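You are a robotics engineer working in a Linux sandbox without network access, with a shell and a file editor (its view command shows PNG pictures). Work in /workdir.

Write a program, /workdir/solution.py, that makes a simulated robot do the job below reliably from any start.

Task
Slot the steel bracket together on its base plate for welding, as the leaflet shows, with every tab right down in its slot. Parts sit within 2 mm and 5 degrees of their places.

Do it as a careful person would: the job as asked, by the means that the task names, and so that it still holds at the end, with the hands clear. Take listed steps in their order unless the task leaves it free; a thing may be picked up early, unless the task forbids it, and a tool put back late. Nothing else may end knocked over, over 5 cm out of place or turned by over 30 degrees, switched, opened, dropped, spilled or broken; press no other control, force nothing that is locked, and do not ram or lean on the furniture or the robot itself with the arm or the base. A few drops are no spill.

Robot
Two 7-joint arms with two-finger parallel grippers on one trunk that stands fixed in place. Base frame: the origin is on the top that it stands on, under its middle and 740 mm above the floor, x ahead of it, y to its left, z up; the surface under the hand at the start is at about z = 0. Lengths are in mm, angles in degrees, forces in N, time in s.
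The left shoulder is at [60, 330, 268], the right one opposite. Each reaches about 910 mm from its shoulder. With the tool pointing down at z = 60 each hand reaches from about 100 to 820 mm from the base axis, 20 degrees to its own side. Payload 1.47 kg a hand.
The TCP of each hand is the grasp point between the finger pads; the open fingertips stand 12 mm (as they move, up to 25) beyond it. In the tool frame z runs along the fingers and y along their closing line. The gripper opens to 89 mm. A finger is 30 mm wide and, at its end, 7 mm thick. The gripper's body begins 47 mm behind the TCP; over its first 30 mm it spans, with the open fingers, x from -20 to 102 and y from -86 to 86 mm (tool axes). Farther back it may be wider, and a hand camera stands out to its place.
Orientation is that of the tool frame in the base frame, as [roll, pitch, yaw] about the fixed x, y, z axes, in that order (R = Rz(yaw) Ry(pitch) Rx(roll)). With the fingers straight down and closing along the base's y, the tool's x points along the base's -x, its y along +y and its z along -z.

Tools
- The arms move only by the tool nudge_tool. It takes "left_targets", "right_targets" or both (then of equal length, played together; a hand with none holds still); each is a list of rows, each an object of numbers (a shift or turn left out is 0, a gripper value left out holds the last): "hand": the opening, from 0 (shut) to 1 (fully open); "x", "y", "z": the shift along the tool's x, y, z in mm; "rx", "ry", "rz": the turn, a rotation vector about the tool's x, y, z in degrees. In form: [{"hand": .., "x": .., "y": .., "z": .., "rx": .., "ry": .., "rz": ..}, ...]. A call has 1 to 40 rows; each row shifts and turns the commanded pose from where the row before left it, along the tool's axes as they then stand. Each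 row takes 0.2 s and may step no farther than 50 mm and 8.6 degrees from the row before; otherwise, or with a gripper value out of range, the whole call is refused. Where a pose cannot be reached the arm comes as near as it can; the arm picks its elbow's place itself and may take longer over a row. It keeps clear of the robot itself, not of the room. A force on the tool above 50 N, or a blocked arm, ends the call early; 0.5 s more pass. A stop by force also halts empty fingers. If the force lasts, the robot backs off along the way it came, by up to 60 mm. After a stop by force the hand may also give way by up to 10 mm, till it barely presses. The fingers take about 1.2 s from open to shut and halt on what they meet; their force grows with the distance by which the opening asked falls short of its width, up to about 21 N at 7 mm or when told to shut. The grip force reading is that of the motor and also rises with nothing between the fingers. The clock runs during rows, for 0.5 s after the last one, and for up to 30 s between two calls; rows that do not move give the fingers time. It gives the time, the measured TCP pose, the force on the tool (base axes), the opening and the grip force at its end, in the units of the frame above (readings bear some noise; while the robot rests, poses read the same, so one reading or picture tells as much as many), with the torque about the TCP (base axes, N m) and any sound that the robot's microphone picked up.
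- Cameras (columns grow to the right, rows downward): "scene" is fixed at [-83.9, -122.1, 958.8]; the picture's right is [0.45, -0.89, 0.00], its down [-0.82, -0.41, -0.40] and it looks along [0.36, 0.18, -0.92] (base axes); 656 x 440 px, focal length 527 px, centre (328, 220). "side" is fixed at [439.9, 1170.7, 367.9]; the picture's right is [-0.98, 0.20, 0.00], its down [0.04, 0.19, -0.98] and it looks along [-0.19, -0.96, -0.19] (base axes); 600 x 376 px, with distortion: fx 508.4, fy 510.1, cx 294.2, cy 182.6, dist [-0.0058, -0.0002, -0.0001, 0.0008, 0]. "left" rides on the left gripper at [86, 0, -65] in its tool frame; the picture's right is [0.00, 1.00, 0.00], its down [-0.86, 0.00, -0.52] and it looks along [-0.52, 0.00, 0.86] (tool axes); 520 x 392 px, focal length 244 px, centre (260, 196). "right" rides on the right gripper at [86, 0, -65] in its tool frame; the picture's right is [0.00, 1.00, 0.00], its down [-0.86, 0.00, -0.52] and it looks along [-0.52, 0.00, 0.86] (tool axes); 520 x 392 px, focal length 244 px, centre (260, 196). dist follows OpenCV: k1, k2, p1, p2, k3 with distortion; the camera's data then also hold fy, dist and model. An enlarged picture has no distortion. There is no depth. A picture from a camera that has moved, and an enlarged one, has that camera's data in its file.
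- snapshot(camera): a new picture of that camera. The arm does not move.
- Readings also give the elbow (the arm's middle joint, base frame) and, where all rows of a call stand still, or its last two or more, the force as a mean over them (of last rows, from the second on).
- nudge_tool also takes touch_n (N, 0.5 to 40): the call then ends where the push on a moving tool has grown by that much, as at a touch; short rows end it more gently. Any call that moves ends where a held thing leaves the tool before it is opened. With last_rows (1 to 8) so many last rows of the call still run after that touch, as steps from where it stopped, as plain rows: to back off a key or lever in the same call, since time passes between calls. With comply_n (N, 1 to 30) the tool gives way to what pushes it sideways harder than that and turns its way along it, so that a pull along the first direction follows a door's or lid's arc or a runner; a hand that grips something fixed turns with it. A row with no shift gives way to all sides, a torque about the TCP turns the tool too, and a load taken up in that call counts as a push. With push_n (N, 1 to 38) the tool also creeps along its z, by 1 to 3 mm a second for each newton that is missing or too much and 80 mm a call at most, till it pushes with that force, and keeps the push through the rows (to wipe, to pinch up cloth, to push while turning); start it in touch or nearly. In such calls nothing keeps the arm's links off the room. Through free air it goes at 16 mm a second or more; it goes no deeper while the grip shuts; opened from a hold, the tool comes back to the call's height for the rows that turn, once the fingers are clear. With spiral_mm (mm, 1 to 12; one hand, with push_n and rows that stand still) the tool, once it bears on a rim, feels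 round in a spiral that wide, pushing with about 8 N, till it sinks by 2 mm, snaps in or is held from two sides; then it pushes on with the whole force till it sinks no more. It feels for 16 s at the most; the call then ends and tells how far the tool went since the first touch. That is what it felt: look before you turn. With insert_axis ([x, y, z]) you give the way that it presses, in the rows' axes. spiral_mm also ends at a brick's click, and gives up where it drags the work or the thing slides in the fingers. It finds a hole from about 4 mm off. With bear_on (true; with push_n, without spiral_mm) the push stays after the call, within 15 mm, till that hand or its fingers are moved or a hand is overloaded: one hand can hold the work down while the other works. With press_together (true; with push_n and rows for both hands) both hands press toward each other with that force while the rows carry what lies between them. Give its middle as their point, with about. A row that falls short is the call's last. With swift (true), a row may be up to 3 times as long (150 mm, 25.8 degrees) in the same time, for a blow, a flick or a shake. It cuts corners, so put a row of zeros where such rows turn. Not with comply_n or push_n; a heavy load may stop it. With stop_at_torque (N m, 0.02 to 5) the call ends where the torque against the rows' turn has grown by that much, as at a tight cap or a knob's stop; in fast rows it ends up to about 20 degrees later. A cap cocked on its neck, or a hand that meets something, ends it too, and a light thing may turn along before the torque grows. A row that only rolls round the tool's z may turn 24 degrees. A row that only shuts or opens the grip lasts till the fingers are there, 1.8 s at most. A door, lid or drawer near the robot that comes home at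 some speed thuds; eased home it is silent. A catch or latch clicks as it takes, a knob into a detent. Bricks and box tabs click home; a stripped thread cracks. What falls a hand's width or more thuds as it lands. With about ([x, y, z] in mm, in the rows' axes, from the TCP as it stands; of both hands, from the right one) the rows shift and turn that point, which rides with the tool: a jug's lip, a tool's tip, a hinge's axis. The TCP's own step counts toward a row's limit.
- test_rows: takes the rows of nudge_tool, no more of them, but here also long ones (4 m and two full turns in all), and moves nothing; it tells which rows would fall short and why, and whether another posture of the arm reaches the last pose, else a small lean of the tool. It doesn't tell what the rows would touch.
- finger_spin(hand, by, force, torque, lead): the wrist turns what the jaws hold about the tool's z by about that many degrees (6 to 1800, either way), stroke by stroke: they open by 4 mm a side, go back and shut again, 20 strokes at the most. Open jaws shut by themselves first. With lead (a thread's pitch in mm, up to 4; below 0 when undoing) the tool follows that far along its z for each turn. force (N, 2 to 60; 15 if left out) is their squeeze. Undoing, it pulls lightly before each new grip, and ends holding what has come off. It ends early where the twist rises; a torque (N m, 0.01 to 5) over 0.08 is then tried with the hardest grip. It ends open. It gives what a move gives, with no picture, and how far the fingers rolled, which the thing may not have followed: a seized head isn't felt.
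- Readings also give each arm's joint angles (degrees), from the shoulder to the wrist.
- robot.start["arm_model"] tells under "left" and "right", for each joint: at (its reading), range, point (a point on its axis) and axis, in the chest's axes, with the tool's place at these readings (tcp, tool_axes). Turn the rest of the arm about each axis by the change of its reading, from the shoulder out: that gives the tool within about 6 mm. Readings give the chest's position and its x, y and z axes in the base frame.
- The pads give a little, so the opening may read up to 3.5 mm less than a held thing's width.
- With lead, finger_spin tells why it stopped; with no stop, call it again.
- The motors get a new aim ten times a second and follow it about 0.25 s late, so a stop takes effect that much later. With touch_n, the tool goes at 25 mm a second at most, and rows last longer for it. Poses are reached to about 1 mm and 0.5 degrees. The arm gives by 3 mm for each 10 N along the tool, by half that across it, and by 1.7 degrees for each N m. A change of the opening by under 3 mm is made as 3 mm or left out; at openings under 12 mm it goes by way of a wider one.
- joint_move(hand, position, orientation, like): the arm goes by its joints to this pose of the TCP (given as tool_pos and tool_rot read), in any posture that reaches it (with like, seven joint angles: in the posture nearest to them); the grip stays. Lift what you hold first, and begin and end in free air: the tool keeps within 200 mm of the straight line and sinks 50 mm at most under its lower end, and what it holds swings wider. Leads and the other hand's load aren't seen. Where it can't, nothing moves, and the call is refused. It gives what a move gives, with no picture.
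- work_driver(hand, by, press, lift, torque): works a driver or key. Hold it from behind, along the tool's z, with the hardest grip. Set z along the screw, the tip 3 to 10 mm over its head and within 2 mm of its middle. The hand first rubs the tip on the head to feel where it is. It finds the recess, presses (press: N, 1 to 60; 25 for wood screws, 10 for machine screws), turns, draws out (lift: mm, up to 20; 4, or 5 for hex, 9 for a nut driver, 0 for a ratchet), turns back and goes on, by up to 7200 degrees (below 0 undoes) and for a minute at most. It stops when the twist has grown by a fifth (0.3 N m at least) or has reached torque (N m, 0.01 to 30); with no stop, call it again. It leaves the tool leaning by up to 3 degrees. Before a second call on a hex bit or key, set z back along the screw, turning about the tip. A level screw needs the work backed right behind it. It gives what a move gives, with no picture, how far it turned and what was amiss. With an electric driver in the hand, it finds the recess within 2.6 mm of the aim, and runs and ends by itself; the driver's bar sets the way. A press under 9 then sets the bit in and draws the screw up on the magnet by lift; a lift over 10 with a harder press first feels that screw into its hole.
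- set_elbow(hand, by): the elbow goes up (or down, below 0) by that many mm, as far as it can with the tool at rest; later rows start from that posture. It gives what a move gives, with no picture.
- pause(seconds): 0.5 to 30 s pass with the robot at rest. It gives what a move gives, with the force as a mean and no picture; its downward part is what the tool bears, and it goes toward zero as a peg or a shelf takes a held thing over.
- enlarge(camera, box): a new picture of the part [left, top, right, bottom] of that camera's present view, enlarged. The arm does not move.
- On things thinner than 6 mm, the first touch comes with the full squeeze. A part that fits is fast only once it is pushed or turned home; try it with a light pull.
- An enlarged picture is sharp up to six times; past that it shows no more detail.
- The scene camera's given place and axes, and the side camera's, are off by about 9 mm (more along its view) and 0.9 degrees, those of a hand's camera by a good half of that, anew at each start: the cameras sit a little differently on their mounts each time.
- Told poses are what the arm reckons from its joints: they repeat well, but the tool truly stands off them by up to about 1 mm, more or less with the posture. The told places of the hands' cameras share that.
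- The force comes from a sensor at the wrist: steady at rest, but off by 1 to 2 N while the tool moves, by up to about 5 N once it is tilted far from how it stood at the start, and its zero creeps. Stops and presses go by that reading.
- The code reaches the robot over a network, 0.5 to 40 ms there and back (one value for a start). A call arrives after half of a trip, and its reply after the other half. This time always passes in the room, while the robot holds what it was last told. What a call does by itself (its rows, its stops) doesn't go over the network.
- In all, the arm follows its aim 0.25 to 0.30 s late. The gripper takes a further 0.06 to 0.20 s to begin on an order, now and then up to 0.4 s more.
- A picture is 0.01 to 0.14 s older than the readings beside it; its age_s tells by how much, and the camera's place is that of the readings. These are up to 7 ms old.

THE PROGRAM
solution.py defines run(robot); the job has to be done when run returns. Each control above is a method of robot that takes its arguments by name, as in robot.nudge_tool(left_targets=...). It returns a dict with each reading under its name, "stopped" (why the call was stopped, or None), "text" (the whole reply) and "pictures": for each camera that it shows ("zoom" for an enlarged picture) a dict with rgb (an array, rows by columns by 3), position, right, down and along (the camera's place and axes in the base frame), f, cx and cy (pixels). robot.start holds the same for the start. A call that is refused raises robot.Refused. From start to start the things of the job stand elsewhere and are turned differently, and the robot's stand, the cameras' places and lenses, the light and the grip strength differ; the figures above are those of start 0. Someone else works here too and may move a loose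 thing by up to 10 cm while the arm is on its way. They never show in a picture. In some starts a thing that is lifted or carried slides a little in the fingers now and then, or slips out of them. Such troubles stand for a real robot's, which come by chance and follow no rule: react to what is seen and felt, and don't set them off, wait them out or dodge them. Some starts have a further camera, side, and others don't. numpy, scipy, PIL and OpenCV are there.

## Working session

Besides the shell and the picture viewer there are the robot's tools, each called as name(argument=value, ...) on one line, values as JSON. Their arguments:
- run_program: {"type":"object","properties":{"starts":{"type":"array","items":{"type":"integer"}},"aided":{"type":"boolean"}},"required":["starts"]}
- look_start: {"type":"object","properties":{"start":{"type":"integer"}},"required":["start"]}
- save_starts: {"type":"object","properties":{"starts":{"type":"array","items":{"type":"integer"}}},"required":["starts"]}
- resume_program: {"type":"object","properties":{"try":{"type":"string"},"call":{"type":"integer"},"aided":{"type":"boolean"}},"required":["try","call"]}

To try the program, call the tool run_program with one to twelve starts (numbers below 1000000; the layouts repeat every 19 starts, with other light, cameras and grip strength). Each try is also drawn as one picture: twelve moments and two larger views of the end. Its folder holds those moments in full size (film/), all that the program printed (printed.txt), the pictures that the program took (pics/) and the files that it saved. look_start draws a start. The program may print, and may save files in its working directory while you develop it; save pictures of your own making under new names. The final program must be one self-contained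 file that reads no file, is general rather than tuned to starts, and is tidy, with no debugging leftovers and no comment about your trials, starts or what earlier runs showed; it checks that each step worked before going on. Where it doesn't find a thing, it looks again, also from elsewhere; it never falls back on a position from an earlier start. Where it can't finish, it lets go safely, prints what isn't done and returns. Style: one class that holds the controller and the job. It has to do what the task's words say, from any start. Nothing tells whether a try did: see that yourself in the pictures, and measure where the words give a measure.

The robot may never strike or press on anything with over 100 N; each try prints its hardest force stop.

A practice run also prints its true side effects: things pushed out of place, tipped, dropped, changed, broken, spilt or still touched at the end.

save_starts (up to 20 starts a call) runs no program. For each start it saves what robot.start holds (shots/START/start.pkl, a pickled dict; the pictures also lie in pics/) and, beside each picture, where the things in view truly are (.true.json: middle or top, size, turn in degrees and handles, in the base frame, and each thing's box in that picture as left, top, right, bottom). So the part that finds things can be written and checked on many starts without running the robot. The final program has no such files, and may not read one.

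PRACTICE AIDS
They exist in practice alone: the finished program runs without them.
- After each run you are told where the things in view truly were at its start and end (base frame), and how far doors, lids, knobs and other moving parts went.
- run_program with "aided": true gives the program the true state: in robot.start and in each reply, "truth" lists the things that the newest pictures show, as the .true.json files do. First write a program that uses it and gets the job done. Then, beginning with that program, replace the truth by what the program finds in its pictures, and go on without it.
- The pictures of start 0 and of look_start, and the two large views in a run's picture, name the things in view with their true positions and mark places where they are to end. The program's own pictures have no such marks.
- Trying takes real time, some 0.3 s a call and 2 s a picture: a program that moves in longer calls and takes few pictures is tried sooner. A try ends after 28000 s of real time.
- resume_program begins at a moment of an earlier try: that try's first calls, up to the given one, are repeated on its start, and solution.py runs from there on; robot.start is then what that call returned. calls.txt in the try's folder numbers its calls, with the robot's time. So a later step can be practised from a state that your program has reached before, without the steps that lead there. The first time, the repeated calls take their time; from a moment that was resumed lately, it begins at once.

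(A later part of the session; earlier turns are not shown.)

View /tmp/a.png

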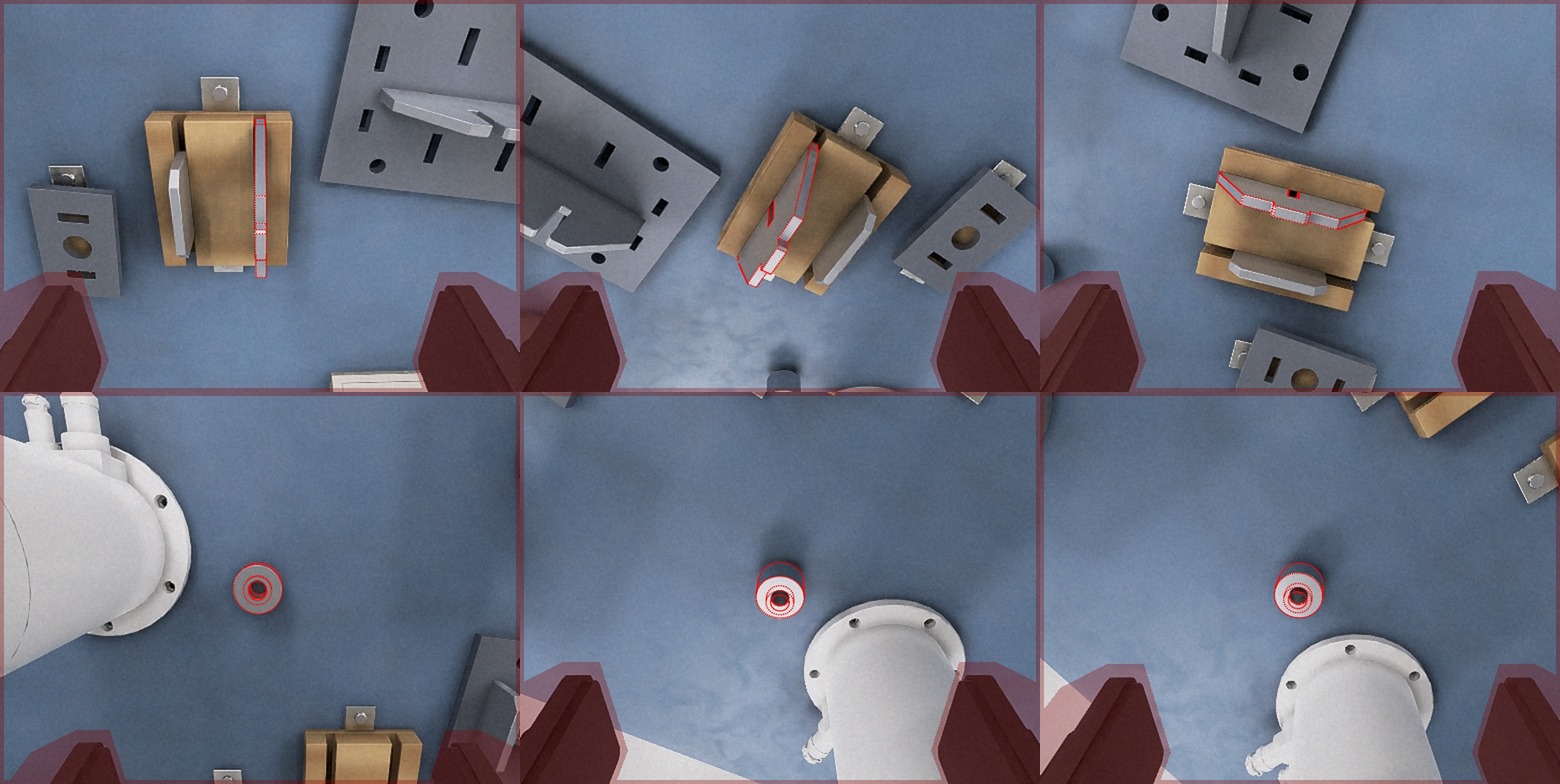

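```bash
cd /workdir && ls && wc -l src/*.py && cat build.sh && cat src/a_geometry.py src/b_parts.py
```

```text
build.sh
dev
pics
runs
shots
solution.py
src
src_v1
start0
  193 src/a_geometry.py
  102 src/b2_hand.py
   78 src/b_parts.py
  252 src/c_vision.py
  693 src/d_controller.py
 1318 total
#!/bin/bash
cd /workdir
python3 - "$1" "${2:-()}" "${3:-0}" <<'P'
import sys
parts=[open(f'src/{n}.py').read().strip('\n') for n in ('a_geometry','b_parts','b2_hand','c_vision','d_controller')]
text='\n\n\n'.join(parts)+'\n'
if sys.argv[1]=='final':
    text=''.join(l for l in text.splitlines(True) if '#DBG' not in l)
else:
    text+=open('dev/debug.py').read().replace('DROPS',sys.argv[2]).replace('SEED',sys.argv[3])
open('solution.py','w').write(text)
compile(text,'solution.py','exec')
print(len(text.splitlines()),'lines')
P
"""Fits up the steel bracket on its base plate: long web, cross ribs, end plates, top plate, round boss.

Every part is found by fitting its edge model to pictures of the hand cameras, which are first calibrated on
the base plate. A held part is lined up with its slots in one picture that shows both, and eased down by touch.
Lengths are in mm, angles in degrees, forces in N; poses are 4 x 4 matrices.
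"""
from functools import lru_cache
from itertools import combinations, count, islice, product
from operator import itemgetter
from types import SimpleNamespace

import cv2
import numpy as np
from scipy.ndimage import gaussian_filter1d, maximum_filter
from scipy.optimize import least_squares
from scipy.spatial import ConvexHull
from scipy.spatial.transform import Rotation

first_of = itemgetter(0)

# ---------------------------------------------------------------- poses


def pose(place=(0, 0, 0), turn=None):
    T = np.eye(4)
    T[:3, 3] = place
    if turn is not None:
        T[:3, :3] = turn
    return T


def posed(place=(0, 0, 0), roll=0.0, pitch=0.0, yaw=0.0):
    return pose(place, Rotation.from_euler("xyz", [roll, pitch, yaw], degrees=True).as_matrix())


def twist(v):
    return pose(v[:3], Rotation.from_rotvec(np.array(v[3:], float), degrees=True).as_matrix())


def untwist(T):
    return np.r_[T[:3, 3], Rotation.from_matrix(T[:3, :3]).as_rotvec(degrees=True)]


def inv(T):
    return pose(-T[:3, :3].T @ T[:3, 3], T[:3, :3].T)


def apply(T, points):
    return np.asarray(points, float) @ T[:3, :3].T + T[:3, 3]


def raised(T, by):
    return pose((0, 0, by)) @ T


def yaw_of(T):
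    return float(np.degrees(np.arctan2(T[1, 0], T[0, 0])))


def levelled(T, height):
    return posed((*T[:2, 3], height), yaw=yaw_of(T))


def lean_of(T):
    """How far a tool is from pointing straight down."""
    return float(np.degrees(np.arccos(np.clip(-T[2, 2], -1, 1))))


def wrap(angle):
    return (angle + 180) % 360 - 180


def apart(A, B):
    """The level distance between two poses."""
    return float(np.linalg.norm(A[:2, 3] - B[:2, 3]))


# ---------------------------------------------------------------- edge models

CELL = 0.25


def box(x, y, width, height):
    return [(x + a * width / 2, y + b * height / 2) for a, b in ((-1, -1), (1, -1), (1, 1), (-1, 1))]


def circle(x, y, diameter, sides=36):
    turns = np.arange(sides) * 2 * np.pi / sides
    return list(zip(x + diameter / 2 * np.cos(turns), y + diameter / 2 * np.sin(turns)))


def mirrored(half):
    return half + [(-u, v) for u, v in reversed(half)]


def tab(middle, width, length=8.5, chamfer=1.5):
    a, b = middle - width / 2, middle + width / 2
    return [(a, 0), (a, chamfer - length), (a + chamfer, -length),
            (b - chamfer, -length), (b, chamfer - length), (b, 0)]


def loop_edges(loop, low, high, spacing):
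    """Points on the edges of a drawn-out loop: place, direction, normals of both faces, and whether it is sharp."""
    sides = np.roll(loop, -1, 0) - loop
    lengths = np.linalg.norm(sides, axis=1)
    sides = sides / lengths[:, None]
    normals = np.c_[sides[:, 1], -sides[:, 0]]

    def spread(length):
        count = max(1, int(length / spacing))
        return (np.arange(count) + 0.5) / count * length

    rows = []
    for i, corner in enumerate(loop):
        for level, up in ((low, -1), (high, 1)):
            rows += [[*(corner + s * sides[i]), level, *sides[i], 0, *normals[i], 0, 0, 0, up, 1]
                     for s in spread(lengths[i])]
        sharp = normals[i] @ normals[i - 1] < 0.93
        rows += [[*corner, low + s, 0, 0, 1, *normals[i], 0, *normals[i - 1], 0, sharp] for s in spread(high - low)]
    return rows


def prism(loops, low, high, upright=False, spacing=1.5):
    """An outline with holes, drawn out between two levels along z (along y when upright)."""
    loops = [np.array(loop, float) for loop in loops]
    axes = [0, 2, 1] if upright else [0, 1, 2]
    corner, far = np.r_[loops[0].min(0), low], np.r_[loops[0].max(0), high]
    solid = np.zeros(np.ceil((far - corner)[1::-1] / CELL).astype(int) + 1, np.uint8)
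    cv2.fillPoly(solid, [np.round((loop - corner[:2]) / CELL * 16).astype(np.int32) for loop in loops], 1, shift=4)
    gap = cv2.distanceTransform(1 - solid, cv2.DIST_L2, 5) * CELL
    solid = cv2.erode(solid, np.ones((3, 3), np.uint8), borderValue=0) > 0
    rows = []
    for k, loop in enumerate(loops):
        anticlockwise = cv2.contourArea(loop.astype(np.float32), True) > 0
        rows += loop_edges(loop if anticlockwise == (k == 0) else loop[::-1], low, high, spacing)
    columns = [start + axis for start in (0, 3, 6, 9) for axis in axes] + [12]
    return SimpleNamespace(axes=axes, corner=corner, far=far, solid=solid, gap=gap, edges=np.array(rows)[:, columns])


def model(name, prisms, **facts):
    edges = np.concatenate([p.edges for p in prisms])
    points = edges[:, :3]
    middle = (points.min(0) + points.max(0)) / 2
    return SimpleNamespace(name=name, prisms=prisms, points=points, tangents=edges[:, 3:6],
                           faces=(edges[:, 6:9], edges[:, 9:12]), sharp=edges[:, 12] > 0, middle=middle,
                           radius=np.linalg.norm(points - middle, axis=1).max(), **facts)


def distance_to(part, T, points):
    """How far each of the points is from the part at T."""
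    points, gaps = apply(inv(T), points), []
    for p in part.prisms:
        near = np.clip(points[:, p.axes], p.corner, p.far)
        cells = np.round((near[:, :2] - p.corner[:2]) / CELL).astype(int)
        gaps.append(np.hypot(p.gap[cells[:, 1], cells[:, 0]], np.linalg.norm(points[:, p.axes] - near, axis=1)))
    return np.min(gaps, 0)


def overlaps(part, T, others):
    """Whether the part at T would reach into the bench or any of the others."""
    points = apply(T, part.middle + (part.points - part.middle) * (1 - 3.5 / np.maximum(part.points.max(0) - part.middle, 3.5)))
    return points[:, 2].min() < 0 or any(np.mean(distance_to(*other, points) == 0) > 0.03 for other in others)


def hidden_by(part, T, points, eye):
    """Which of the points the part at T hides from the eye."""
    points, eye = apply(inv(T), points), apply(inv(T), eye)
    hidden = np.zeros(len(points), bool)
    for p in part.prisms:
        start = points[:, p.axes]
        ray = eye[p.axes] - start
        ray[np.abs(ray) < 1e-9] = 1e-9
        a, b = (p.corner + 0.15 - start) / ray, (p.far - 0.15 - start) / ray
        enter, leave = np.maximum(np.minimum(a, b).max(1), 0), np.minimum(np.maximum(a, b).min(1), 1)
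        through = enter < leave
        steps = enter[through, None] + (leave - enter)[through, None] * np.linspace(0, 1, 40)
        inside = start[through, None, :2] + steps[..., None] * ray[through, None, :2]
        cells = np.round((inside - p.corner[:2]) / CELL).astype(int)
        hidden[through] |= p.solid[cells[..., 1], cells[..., 0]].any(1)
    return hidden


def visible(part, T, eye, others, above):
    """Indices of the part's edge points, higher than the given level of the part, that show from the eye."""
    sight = apply(inv(T), eye) - part.points
    a, b = ((sight * face).sum(1) > 0 for face in part.faces)
    points = apply(T, part.points)
    keep = np.flatnonzero(np.where(part.sharp, a | b, a ^ b) & (part.points[:, 2] > above))
    for other, place in [(part, T), *others]:
        keep = keep[~hidden_by(other, place, points[keep], eye)]
    return keep


# ---------------------------------------------------------------- the parts
# A part's origin is the middle of the face that it stands on when fitted; the base plate's is on its top.
# rest: height of the origin where the part is kept; cover: level of the part up to which it is hidden there;
# grip: usual place along the part and height of the fingertips; stages: heights over the seat at which it meets
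# the work, from the first on; seats: in the base plate's frame; pinches: the pairs of opposite faces that fingers
# can close on, the usual pair first.


def pinch(middle, width, patch, leans, roll=180, pitch=0):
    """Opposite faces this far apart, with the size of the patch that both pads touch, for fingers that come
    with this roll and pitch and may lean that far about their closing line."""
    return SimpleNamespace(frame=posed(middle, roll, pitch), width=width, patch=patch, leans=leans)


def on_edge(middle, width, length):
    """The top and bottom edges of an upright plate, for fingers that come towards its face."""
    return [pinch(middle, width, (length, 6), 45, -90, pitch) for pitch in (0, 180)]


SLOT = 6.7
BASE = model("base plate", [prism(
    [box(0, 0, 190, 130)] + [box(a * 48, 0, 20.7, SLOT) for a in (-1, 1)]
    + [hole for a in (-1, 1) for b in (-1, 1)
       for hole in (box(a * 25, b * 32, SLOT, 20.7), box(a * 74, b * 19, SLOT, 14.7), circle(a * 58, b * 49, 11, 18))],
    -10, 0, spacing=2.0)], rest=10.0, cover=-3, turn_step=2)
WEB = model("long web", [prism([mirrored(
    tab(48, 20) + [(70, 0), (70, 30), (40, 60), (29.9, 60), (28.4, 58.5), (28.4, 29.5), (21.6, 29.5), (21.6, 58.5),
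                   (20.1, 60)])], -3, 3, upright=True)],
    rest=14.8, cover=11, turn_step=3, weight=3.5, grip=(0, 34), stages=(8.5,), seats=[posed()],
    pinches=[pinch((0, 0, 30), 6, (140, 60), 180), *on_edge((0, 0, 30), 60, 72)])
RIB = model("cross rib", [prism([mirrored(
    [(3.4, 30.5), (3.4, 1.5), (4.9, 0)] + tab(32, 20) + [(50, 0), (50, 12), (27, 60), (10, 60), (10, 66), (8.5, 67.5)]
)], -3, 3, upright=True)],
    rest=14.8, cover=11, turn_step=4, weight=2.3, grip=(-23, 29), stages=(60, 29.5, 8.5),
    seats=[posed((a * 25, 0, 0), yaw=90) for a in (-1, 1)],
    pinches=[pinch((0, 0, 30), 6, (100, 60), 180), *on_edge((0, 0, 33.75), 67.5, 22),
             *on_edge((-26, 0, 25.75), 68.5, 22), *on_edge((26, 0, 25.75), 68.5, 22)])
END = model("end plate", [prism([mirrored(tab(19, 14) + [(32, 0), (32, 28), (24, 36)])], -3, 3, True, 1.0)],
            rest=14.8, cover=11, turn_step=4, weight=1.0, grip=(-23, 13), stages=(8.5,),
            seats=[posed((a * 74, 0, 0), yaw=90) for a in (-1, 1)],
            pinches=[pinch((0, 0, 18), 6, (64, 36), 180), *on_edge((-19, 0, 13.75), 44.5, 12),
                     *on_edge((19, 0, 13.75), 44.5, 12), *(pinch((0, 0, 14), 64, (28, 6), 45, -90, p) for p in (-90, 90))])
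TOP = model("top plate", [prism(
    [box(0, 0, 92, 56), box(-25, 0, SLOT, 20.7), box(25, 0, SLOT, 20.7), circle(0, 0, 18.7)], 0, 8)],
    rest=12.0, cover=2, turn_step=3, weight=2.9, grip=(0, -8), stages=(7.5,), seats=[posed((0, 0, 60))],
    pinches=[pinch((0, 0, 4), 56, (92, 8), 45), *(pinch((0, 0, 4), 8, (92, 56), 90, -90, p) for p in (0, 180))])
BOSS = model("round boss", [prism([circle(0, 0, 32, 72), circle(0, 0, 12.6)], 0, 21.3),
                            prism([circle(0, 0, 18), circle(0, 0, 12)], -7, 0)],
             rest=7.0, cover=2, turn_step=180, weight=1.3, grip=(0, 3), stages=(7,), seats=[posed((0, 0, 68))],
             pinches=[pinch((0, 0, 10.6), 32, (1, 21), 180)])
PARTS = (WEB, RIB, END, TOP, BOSS)


def clamps(length):
    return [prism([box(side * (length / 2 + 7.5), 0, 15, 22)], 0, 3, spacing=2.0) for side in (-1, 1)]


def rack(length, grooves):
    """A wooden rack with grooves 50 mm apart."""
    edge = 25 * grooves - 5
    walls = [-edge, *(50 * k - 25 * (grooves - 1) + side for k in range(grooves) for side in (-3.75, 3.75)), edge]
    lands = [prism([box(0, (a + b) / 2, length, b - a)], 0, 24, spacing=2.0) for a, b in zip(walls[::2], walls[1::2])]
    return model("rack", lands + clamps(length), rest=0.0, cover=8, turn_step=3)


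FIXTURES = (rack(150, 3), rack(110, 2),
            model("block", [prism([box(0, 0, 70, 36)], 0, 12)] + clamps(70), rest=0.0, cover=1, turn_step=4))


def turns_of(part, step=15):
    """The turns about its upright axis that leave a part the same."""
    return [posed(yaw=yaw) for yaw in range(0, 360, step if part is BOSS else 180)]


def off_seat(part, seat, T):
    """How far a part at T is from a seat: sideways, in height and in angle."""
    miss = min((untwist(inv(seat @ turn) @ T) for turn in turns_of(part)), key=lambda miss: abs(miss[5]))
    return np.linalg.norm(miss[:2]), abs(miss[2]), np.linalg.norm(miss[3:5] if part is BOSS else miss[3:])
```

```bash
cd /workdir && cat src/b2_hand.py src/c_vision.py
```

```text
# ---------------------------------------------------------------- the hand and its grips

MOUNT = pose((86, 0, -65), np.array([[0, 1, 0], [-0.8559, 0, -0.5171], [-0.5171, 0, 0.8559]]).T)
BODY_HULLS = [list(product((-40, 40), (-55, 55), (-60, -280))), list(product((20, 104), (-25, 25), (-45, -100)))]
WAY_IN = (0, 7, 16, 28, 45)


def tip_length(opening):
    """How far the fingertips stand beyond the TCP."""
    return np.sqrt(55 ** 2 - (opening / 2 - 9) ** 2) - 30


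def finger_hulls(opening, grow=0.0):
    """Convex bodies round the fingers and their links, in the tool's frame."""
    tip, inner, outer = tip_length(opening) + grow / 2, opening / 2, opening / 2 + grow
    finger = [(inner, tip), (outer + 7, tip), (outer + 14, tip - 8), (inner, tip - 45), (outer + 14, tip - 45)]
    links = [(inner, tip - 36), (outer + 20, tip - 34), (0, -55), (outer + 43, -55), (outer + 25, -77)]
    return [[(x, side * y, z) for x in (-15 - grow, 15 + grow) for y, z in shape]
            for side in (-1, 1) for shape in (finger, links)]


@lru_cache(maxsize=None)
def hand_shape(opening):
    """Points all over the hand, and the planes that bound each of its convex bodies."""
    hulls = [ConvexHull(corners) for corners in finger_hulls(opening) + BODY_HULLS]
    lines = [hull.points[list(pair)] for hull in hulls
             for pair in {pair for face in hull.simplices for pair in combinations(sorted(face), 2)}]
    points = [np.linspace(a, b, int(np.linalg.norm(a - b) / (4 if max(a[2], b[2]) > -40 else 9)) + 2) for a, b in lines]
    return np.concatenate(points), [hull.equations for hull in hulls]


def swept(tool, opening, backs=(0,)):
    """Points all over the hand, at these distances back from a tool pose."""
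    return np.concatenate([apply(tool, hand_shape(opening)[0] - (0, 0, back)) for back in backs])


def gap_to_things(things, points):
    gaps = [50.0]
    for thing, T in things:
        near = np.linalg.norm(points - apply(T, thing.middle), axis=1) < thing.radius + 10
        if near.any():
            gaps.append(distance_to(thing, T, points[near]).min())
    return min(gaps)


def gap_to_hand(tool, opening, points):
    points = apply(inv(tool), points)
    return min((points @ planes[:, :3].T + planes[:, 3]).max(1).min() for planes in hand_shape(opening)[1])


def make_grip(part, tips, width, cost):
    """A grip: the tool's pose in the part's frame, and whether the part can be set into its seat with it."""
    tool = tips @ pose((0, 0, -tip_length(width)))
    fits = tool[2, 2] < -0.85 and abs(tool[1, 1]) > 0.99 and (part is BOSS or apply(inv(tool), part.middle)[0] > -3)
    if fits:
        earlier = PARTS[:[p.name for p in PARTS].index(part.name) + 1]
        work = [(BASE, pose())] + [(p, seat) for p in earlier for seat in p.seats if seat is not part.seats[0]]
        fits = gap_to_things(work, swept(part.seats[0] @ tool, width + 10)) > 2.5
        cost += lean_of(tool) / 25
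    return SimpleNamespace(tool=tool, width=width, cost=cost, fits=fits)


def grips_by(part, faces):
    """The grips on a pair of faces that can bear the part however it is turned."""
    xs, zs = (np.linspace(-size / 2, size / 2, int(size) + 1) for size in faces.patch)
    patch = apply(faces.frame, [(x, 0, z) for x in xs for z in zs])
    if faces.width < 10:
        patch = patch[distance_to(part, pose(), patch) == 0]
    for lean in range(-faces.leans, min(faces.leans, 179) + 1, 15):
        aim = faces.frame @ posed(pitch=lean)
        places, middle = apply(inv(aim), patch)[:, ::2], apply(inv(aim), part.middle)[::2]
        for offset in range(-48, 49, 8 if faces.width < 10 else 4):
            strip = places[np.abs(places[:, 0] - offset) < 14]
            for depth in ((16, 22, 29) if faces.width < 10 else (5.5, 7.5, 10, 16)) if len(strip) else ():
                tip = strip[:, 1].min() + depth
                touch = strip[strip[:, 1] < tip - 0.4]
                centre = touch.mean(0)
                hold = 42 * np.linalg.norm(touch - centre, axis=1).mean()
                strain = part.weight * np.linalg.norm(centre - middle) / (hold + 1)
                if strain < 0.45 and hold > 80:
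                    cost = 0.5 + 3 * strain + 4 / (tip - centre[1] + 2) + abs(centre[0] - offset) / 12
                    yield make_grip(part, aim @ pose((offset, 0, tip)), faces.width, cost)


@lru_cache(maxsize=None)
def grips_of(name):
    """All grips on a part, the usual one first."""
    part = next(part for part in PARTS if part.name == name)
    usual = make_grip(part, posed((part.grip[0], 0, part.grip[1]), roll=180), part.pinches[0].width, 0)
    grips = [grip for faces in part.pinches for grip in grips_by(part, faces)
             if gap_to_things([(part, pose())], swept(grip.tool, grip.width + 4)) > 1.5]
    return [usual, *sorted(grips, key=lambda grip: grip.cost)]


def takeovers(part, tool, width):
    """Grips by which the other hand can take over, and then fit, a part that is held with this tool pose."""
    shut, leaving = swept(tool, width), swept(tool, width + 10, WAY_IN[::2])
    for grip, turn in product([grip for grip in grips_of(part.name) if grip.fits], turns_of(part, 90)):
        taker = turn @ grip.tool
        if (gap_to_hand(taker, grip.width, shut) > 3 and gap_to_hand(taker, grip.width, leaving) > 3
                and gap_to_hand(tool, width, swept(taker, grip.width + 12, WAY_IN[::2])) > 3):
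            yield turn, grip
# ---------------------------------------------------------------- pictures


def make_view(picture, camera, blind=()):
    """A picture with the pose of its camera; blind lists convex bodies (their corners) that block the sight."""
    rgb = np.asarray(picture["rgb"], np.float32)
    view = SimpleNamespace(rgb=rgb, camera=camera, f=picture["f"], field=edge_field(rgb),
                           centre=np.array([picture["cx"], picture["cy"]]) - 0.5,
                           clear=np.zeros(rgb.shape[:2], np.uint8))
    view.clear[4:-4, 4:-4] = 1
    return blinded(view, blind)


def blinded(view, bodies):
    """The view without what these convex bodies cover."""
    clear = view.clear.copy()
    for corners in bodies:
        cv2.fillConvexPoly(clear, cv2.convexHull(np.round(project(view, corners)).astype(np.int32)), 0)
    return SimpleNamespace(**{**vars(view), "clear": clear})


def project(view, points):
    seen = apply(inv(view.camera), points)
    return view.centre + view.f * seen[..., :2] / np.maximum(seen[..., 2:], 5.0)


def sample(image, pixels, how=cv2.INTER_LINEAR):
    grid = pixels if pixels.ndim == 3 else pixels[None]
    values = cv2.remap(image, grid.astype(np.float32), None, how)
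    return values if pixels.ndim == 3 else values[0]


def edge_field(rgb, blur=0.9):
    """Per pixel, the direction across the nearest edge as a vector of twice its angle, of length 1 when clear."""
    smooth = cv2.GaussianBlur(rgb, (0, 0), blur)
    gx, gy = cv2.Sobel(smooth, -1, 1, 0) / 8, cv2.Sobel(smooth, -1, 0, 1) / 8
    xx, yy, xy = (cv2.GaussianBlur((a * b).sum(2), (0, 0), 0.7) for a, b in ((gx, gx), (gy, gy), (gx, gy)))
    power = xx + yy
    return np.dstack([xx - yy, 2 * xy]) / (power + 6 * np.median(power[power > 0]) + 4)[..., None]


def doubled(normals):
    return np.stack([normals[..., 0] ** 2 - normals[..., 1] ** 2, 2 * normals[..., 0] * normals[..., 1]], -1)


def outline(view, part, T, others=(), above=-np.inf):
    """The part's edge points in the picture: their indices, their pixels and the normals across the edges."""
    keep = visible(part, T, view.camera[:3, 3], others, above)
    if len(keep) == 0:
        return keep, np.zeros((0, 2)), np.zeros((0, 2))
    pixels = project(view, apply(T, part.points[keep]))
    along = project(view, apply(T, part.points[keep] + 0.1 * part.tangents[keep])) - pixels
    length = np.linalg.norm(along, axis=1)
    good = (sample(view.clear, pixels, cv2.INTER_NEAREST) > 0) & (length > 0.3 * np.median(length))
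    return keep[good], pixels[good], along[good, ::-1] * (1, -1) / length[good, None]


def support(views, part, T, others=(), above=-np.inf, least=0.08):
    """How well the pictures bear out the part at T: near 1 with every edge there, near 0 with none.

    Edges of the rarer direction count for half, however few they are. least is the share of the part's edges
    that has to be in sight for a full score.
    """
    total = count = 0
    for view in views:
        keep, pixels, normals = outline(view, part, T, others, above)
        if len(keep):
            found = (sample(view.field, pixels) * doubled(normals)).sum(1)
            weights = (normals @ np.linalg.eigh(normals.T @ normals)[1]) ** 2
            total += len(keep) * np.mean(found @ weights / (weights.sum(0) + 0.5))
            count += len(keep)
    return float(total / max(count, least * part.sharp.sum()))


def edges_across(view, pixels, normals, reach):
    """Offsets and strengths of the four clearest colour steps along each normal."""
    offsets = np.arange(-np.ceil(reach) - 3, np.ceil(reach) + 3.1, 0.5)
    strip = pixels[:, None] + offsets[:, None] * normals[:, None]
    strip = np.clip(strip, 2, np.array(view.clear.shape[::-1]) - 3)
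    profile = np.mean([sample(view.rgb, strip + s * normals[:, None, ::-1] * (1, -1)) for s in range(-2, 3)], 0)
    slope = np.linalg.norm(gaussian_filter1d(profile, 1.6, axis=1, order=1, mode="nearest"), axis=2) * 2
    before, here, after = slope[:, :-2], slope[:, 1:-1], slope[:, 2:]
    noise = float(np.clip(np.percentile(slope, 20), 0.4, 1.2))
    peak = (here > before) & (here >= after) & (here > 2.5 * noise) & (np.abs(offsets[1:-1]) <= reach)
    place = offsets[1:-1] + np.clip(0.25 * (before - after) / np.minimum(before - 2 * here + after, -1e-6), -1, 1)
    strength = np.where(peak, here, 0)
    strength /= strength + 0.35 * strength.max(1, keepdims=True) + 4 * noise
    best = np.argsort(-strength, 1)[:, :4]
    return np.take_along_axis(place, best, 1), np.take_along_axis(strength, best, 1)


def fit(views, part, guess, slack, reach, others=(), above=-np.inf, start=None):
    """Moves the part's model onto the edges in the pictures.

    slack is how far the guess may be off along and about the part's axes, reach how far an edge is looked for.
    """
    slack = np.array(slack, float)
    shift = np.zeros(6) if start is None else untwist(inv(guess) @ start)
    for span in (reach, reach / 2, reach / 4, 0, 0):
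        T, rows = guess @ twist(shift), []
        for view in views:
            keep, pixels, normals = outline(view, part, T, others, above)
            if len(keep) == 0:
                continue
            width = max(span * view.f / np.linalg.norm(T[:3, 3] - view.camera[:3, 3]), 2.5)
            slope = [((project(view, apply(guess @ twist(shift + 0.01 * e), part.points[keep])) - pixels)
                      * normals).sum(1) / 0.01 for e in np.eye(6)]
            rows.append((np.transpose(slope), np.full(len(keep), width), *edges_across(view, pixels, normals, width)))
        if not rows:
            break
        slope, widths, places, strengths = (np.concatenate(column) for column in zip(*rows))
        step = np.zeros(6)
        for narrow in np.repeat([0.6, 0.45, 0.33, 0.25], 3):
            sigma = (widths * narrow)[:, None]
            miss = places - (slope @ step)[:, None]
            pull = strengths * np.exp(-0.5 * (miss / sigma) ** 2)
            pull /= (pull.sum(1, keepdims=True) + 0.15) * 4 * sigma ** 2
            step += np.linalg.solve(slope.T @ (slope * pull.sum(1)[:, None]) + np.diag(slack ** -2),
                                    slope.T @ (pull * miss).sum(1) - (shift + step) / slack ** 2)
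        shift += step
    return guess @ twist(shift)


def from_above(view, area, z, cell):
    """The picture as seen from straight above on the plane at height z, and where it is valid."""
    xs, ys = np.arange(area[0], area[1], cell), np.arange(area[2], area[3], cell)
    pixels = project(view, np.stack([*np.meshgrid(xs, ys), np.full((len(ys), len(xs)), z)], -1))
    scale = cell * view.f / max(view.camera[2, 3] - z, 50)
    rgb = cv2.GaussianBlur(view.rgb, (0, 0), 0.35 * scale) if scale > 1.5 else view.rgb
    return sample(rgb, pixels), sample(view.clear, pixels, cv2.INTER_NEAREST)


def candidates(views, part, rest, area, most, cell=1.25):
    """The likeliest poses of a part that rests in the area (x from, to, y from, to), by its level top edges."""
    upward = np.maximum(part.faces[0][:, 2], part.faces[1][:, 2]) > 0.99
    tops = np.flatnonzero(upward & (np.abs(part.tangents[:, 2]) < 0.01) & part.sharp)
    heights = np.round(part.points[tops, 2], 1)
    layers = []
    for height in np.unique(heights):
        total, seen = 0, 0
        for view in views:
            rgb, valid = from_above(view, area, rest + height, cell)
            valid = cv2.erode(valid, np.ones((5, 5), np.uint8))[..., None].astype(np.float32)
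            if valid.any():
                total, seen = total + edge_field(rgb, 0.7) * valid, seen + valid
        if np.ndim(total):
            layers.append((tops[heights == height], total / np.maximum(seen, 1)))
    if not layers:
        return []
    half = int(np.linalg.norm(part.points[tops, :2], axis=1).max() / cell) + 2
    yaws, scores = np.arange(0, 180, part.turn_step), []
    for yaw in yaws:
        turn, score = posed(yaw=yaw), 0
        for members, field in layers:
            column, row = (np.round(apply(turn, part.points[members])[:, :2] / cell).astype(int) + half).T
            wanted = -doubled(apply(turn, part.tangents[members]))
            for channel in (0, 1):
                kernel = np.zeros((2 * half + 1, 2 * half + 1), np.float32)
                np.add.at(kernel, (row, column), wanted[:, channel])
                score = score + cv2.filter2D(field[..., channel], -1, kernel, borderType=cv2.BORDER_CONSTANT)
        scores.append(score)
    best, turns = np.max(scores, 0), np.argmax(scores, 0)
    rows, columns = np.nonzero(best == maximum_filter(best, 7))
    order = np.argsort(-best[rows, columns])[:most]
    return [posed((area[0] + c * cell, area[2] + r * cell, rest), yaw=yaws[turns[r, c]])
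            for r, c in zip(rows[order], columns[order])]


def strange_heights(views, known, area, cell):
    """A map of how high unknown things on the bench may stand: the wider they are, the higher."""
    seen = bare = False
    for view in views:
        view = blinded(view, [apply(T, 1.15 * thing.points - 0.15 * thing.middle) for thing, T in known])
        rgb, valid = from_above(view, area, 0, cell)
        hue = rgb / (rgb.sum(2, keepdims=True) + 30)
        seen = seen | (valid > 0)
        bare = bare | (valid > 0) & (np.linalg.norm(hue - np.median(hue[valid > 0], 0), axis=2) < 0.07)
    inward = cv2.distanceTransform(np.uint8(seen & ~bare), cv2.DIST_L2, 3) * cell
    return np.clip(3 * (inward - 8), 0, 200)


def strange_edges(view, known):
    """For each of eight directions, the distance in pixels to the nearest edge that no known thing accounts for."""
    smooth = cv2.GaussianBlur(view.rgb, (0, 0), 1.0).astype(np.uint8)
    edges = (cv2.Canny(smooth, 8, 20, L2gradient=True) > 0) & (np.linalg.norm(view.field, axis=2) > 0.35)
    strange = view.clear.copy()
    for thing, T in known:
        radius = int(1.5 + 1.3 * view.f / np.linalg.norm(T[:3, 3] - view.camera[:3, 3]))
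        for column, row in outline(view, thing, T, known)[1]:
            cv2.circle(strange, (round(column), round(row)), radius, 0, -1)
    angle = np.degrees(np.arctan2(view.field[..., 1], view.field[..., 0]))
    return np.array([cv2.distanceTransform(np.uint8(~(edges & (strange > 0) & (np.abs(wrap(angle - 45 * k)) < 45))),
                                           cv2.DIST_L2, 3) for k in range(8)])


def match(view, gaps, part, chosen, turns, middles, tolerance):
    """For many poses at once, how many of the chosen edge points fall near edges; seen edge-on, they count less."""
    to_camera, points = inv(view.camera).astype(np.float32), np.float32(part.points[chosen] - part.middle)
    turns, middles = to_camera[:3, :3] @ turns, middles @ to_camera[:3, :3].T + to_camera[:3, 3]
    eye = -np.einsum("nij,ni->nj", turns, middles)
    a, b = (eye @ np.float32(face[chosen].T) > (points * face[chosen]).sum(1) for face in part.faces)
    x, y, z = np.moveaxis(turns @ points.T + middles[..., None], 1, 0)
    dx, dy, dz = np.moveaxis(turns @ np.float32(part.tangents[chosen].T), 1, 0)
    x, y = x / z, y / z
    direction = np.rint(np.arctan2(dx - x * dz, y * dz - dy) * np.float32(8 / np.pi)).astype(np.int32) % 8
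    column = np.clip(x * view.f + float(view.centre[0] + 0.5), 0, gaps.shape[2] - 1).astype(np.int32)
    row = np.clip(y * view.f + float(view.centre[1] + 0.5), 0, gaps.shape[1] - 1).astype(np.int32)
    near = np.maximum(1 - (gaps[direction, row, column] * z / (view.f * tolerance)) ** 2, 0)
    shows = a | b
    x, y = ((v - v.mean(1, keepdims=True)) * z for v in (x, y))
    breadth = ((x * x).mean(1) * (y * y).mean(1) - (x * y).mean(1) ** 2 + 1) ** 0.125
    return breadth * (near * shows).sum(1) / (shows.sum(1) + 1)


def strewn(views, part, known, site, spread=110, most=12):
    """The likeliest poses of a part that has fallen round the site, however it lies or leans."""
    random = np.random.default_rng(len(views))
    gaps = [strange_edges(view, known) for view in views]
    sharp = random.permutation(np.flatnonzero(part.sharp))

    def scores(turns, middles, tolerance, points, looks=len(views)):
        turns, middles, pieces = np.float32(turns), np.float32(middles), range(0, len(turns), 4000)
        return np.concatenate([sum(match(*pair, part, sharp[:points], turns[k:k + 4000], middles[k:k + 4000], tolerance)
                                   for pair in zip(views[:looks], gaps)) for k in pieces])

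    def jiggled(sizes):
        return Rotation.from_rotvec(random.normal(size=(len(sizes), 3)) * np.radians(sizes)[:, None])

    draws = int(40 * spread ** 2)
    sides = Rotation.from_euler("xz", np.c_[90 * random.integers(4, size=draws), random.uniform(0, 360, draws)], True)
    turns = (jiggled(random.choice([3, 12, 35], draws)) * sides).as_matrix()
    lowest = np.min(np.float32(turns[:, 2]) @ np.float32(part.points[sharp[:40]] - part.middle).T, 1)
    floor = np.where(random.random(draws) < 0.8, random.choice([0, 0, 10, 24], draws), random.uniform(0, 85, draws))
    middles = np.c_[site[:2] + random.uniform(-spread, spread, (draws, 2)), floor - lowest]
    score = scores(turns, middles, 7, 40, 2)
    for keep, tolerance in ((20000, 7), (3000, 6), (1500, 5), (700, 4), (300, 3), (150, 2.5), (100, 2)):
        best = np.argsort(-score)[:keep]
        turns, middles = turns[best], middles[best]
        score = scores(turns, middles, tolerance, 80)
        for _ in range(20000 // keep - 1):
            size = tolerance * random.uniform(0.1, 0.8, keep)
            tried = ((jiggled(size * 90 / part.radius)).as_matrix() @ turns,
                     middles + random.normal(size=(keep, 3)) * size[:, None])
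            new = scores(*tried, tolerance, 80)
            better = new > score
            turns[better], middles[better], score[better] = tried[0][better], tried[1][better], new[better]
    found = []
    for k in np.argsort(-score):
        T = pose(middles[k], turns[k]) @ pose(-part.middle)
        if len(found) < most and all(distance_to(part, other, apply(T, part.points)).mean() > 1.2 for other in found):
            found.append(T)
    return found
```

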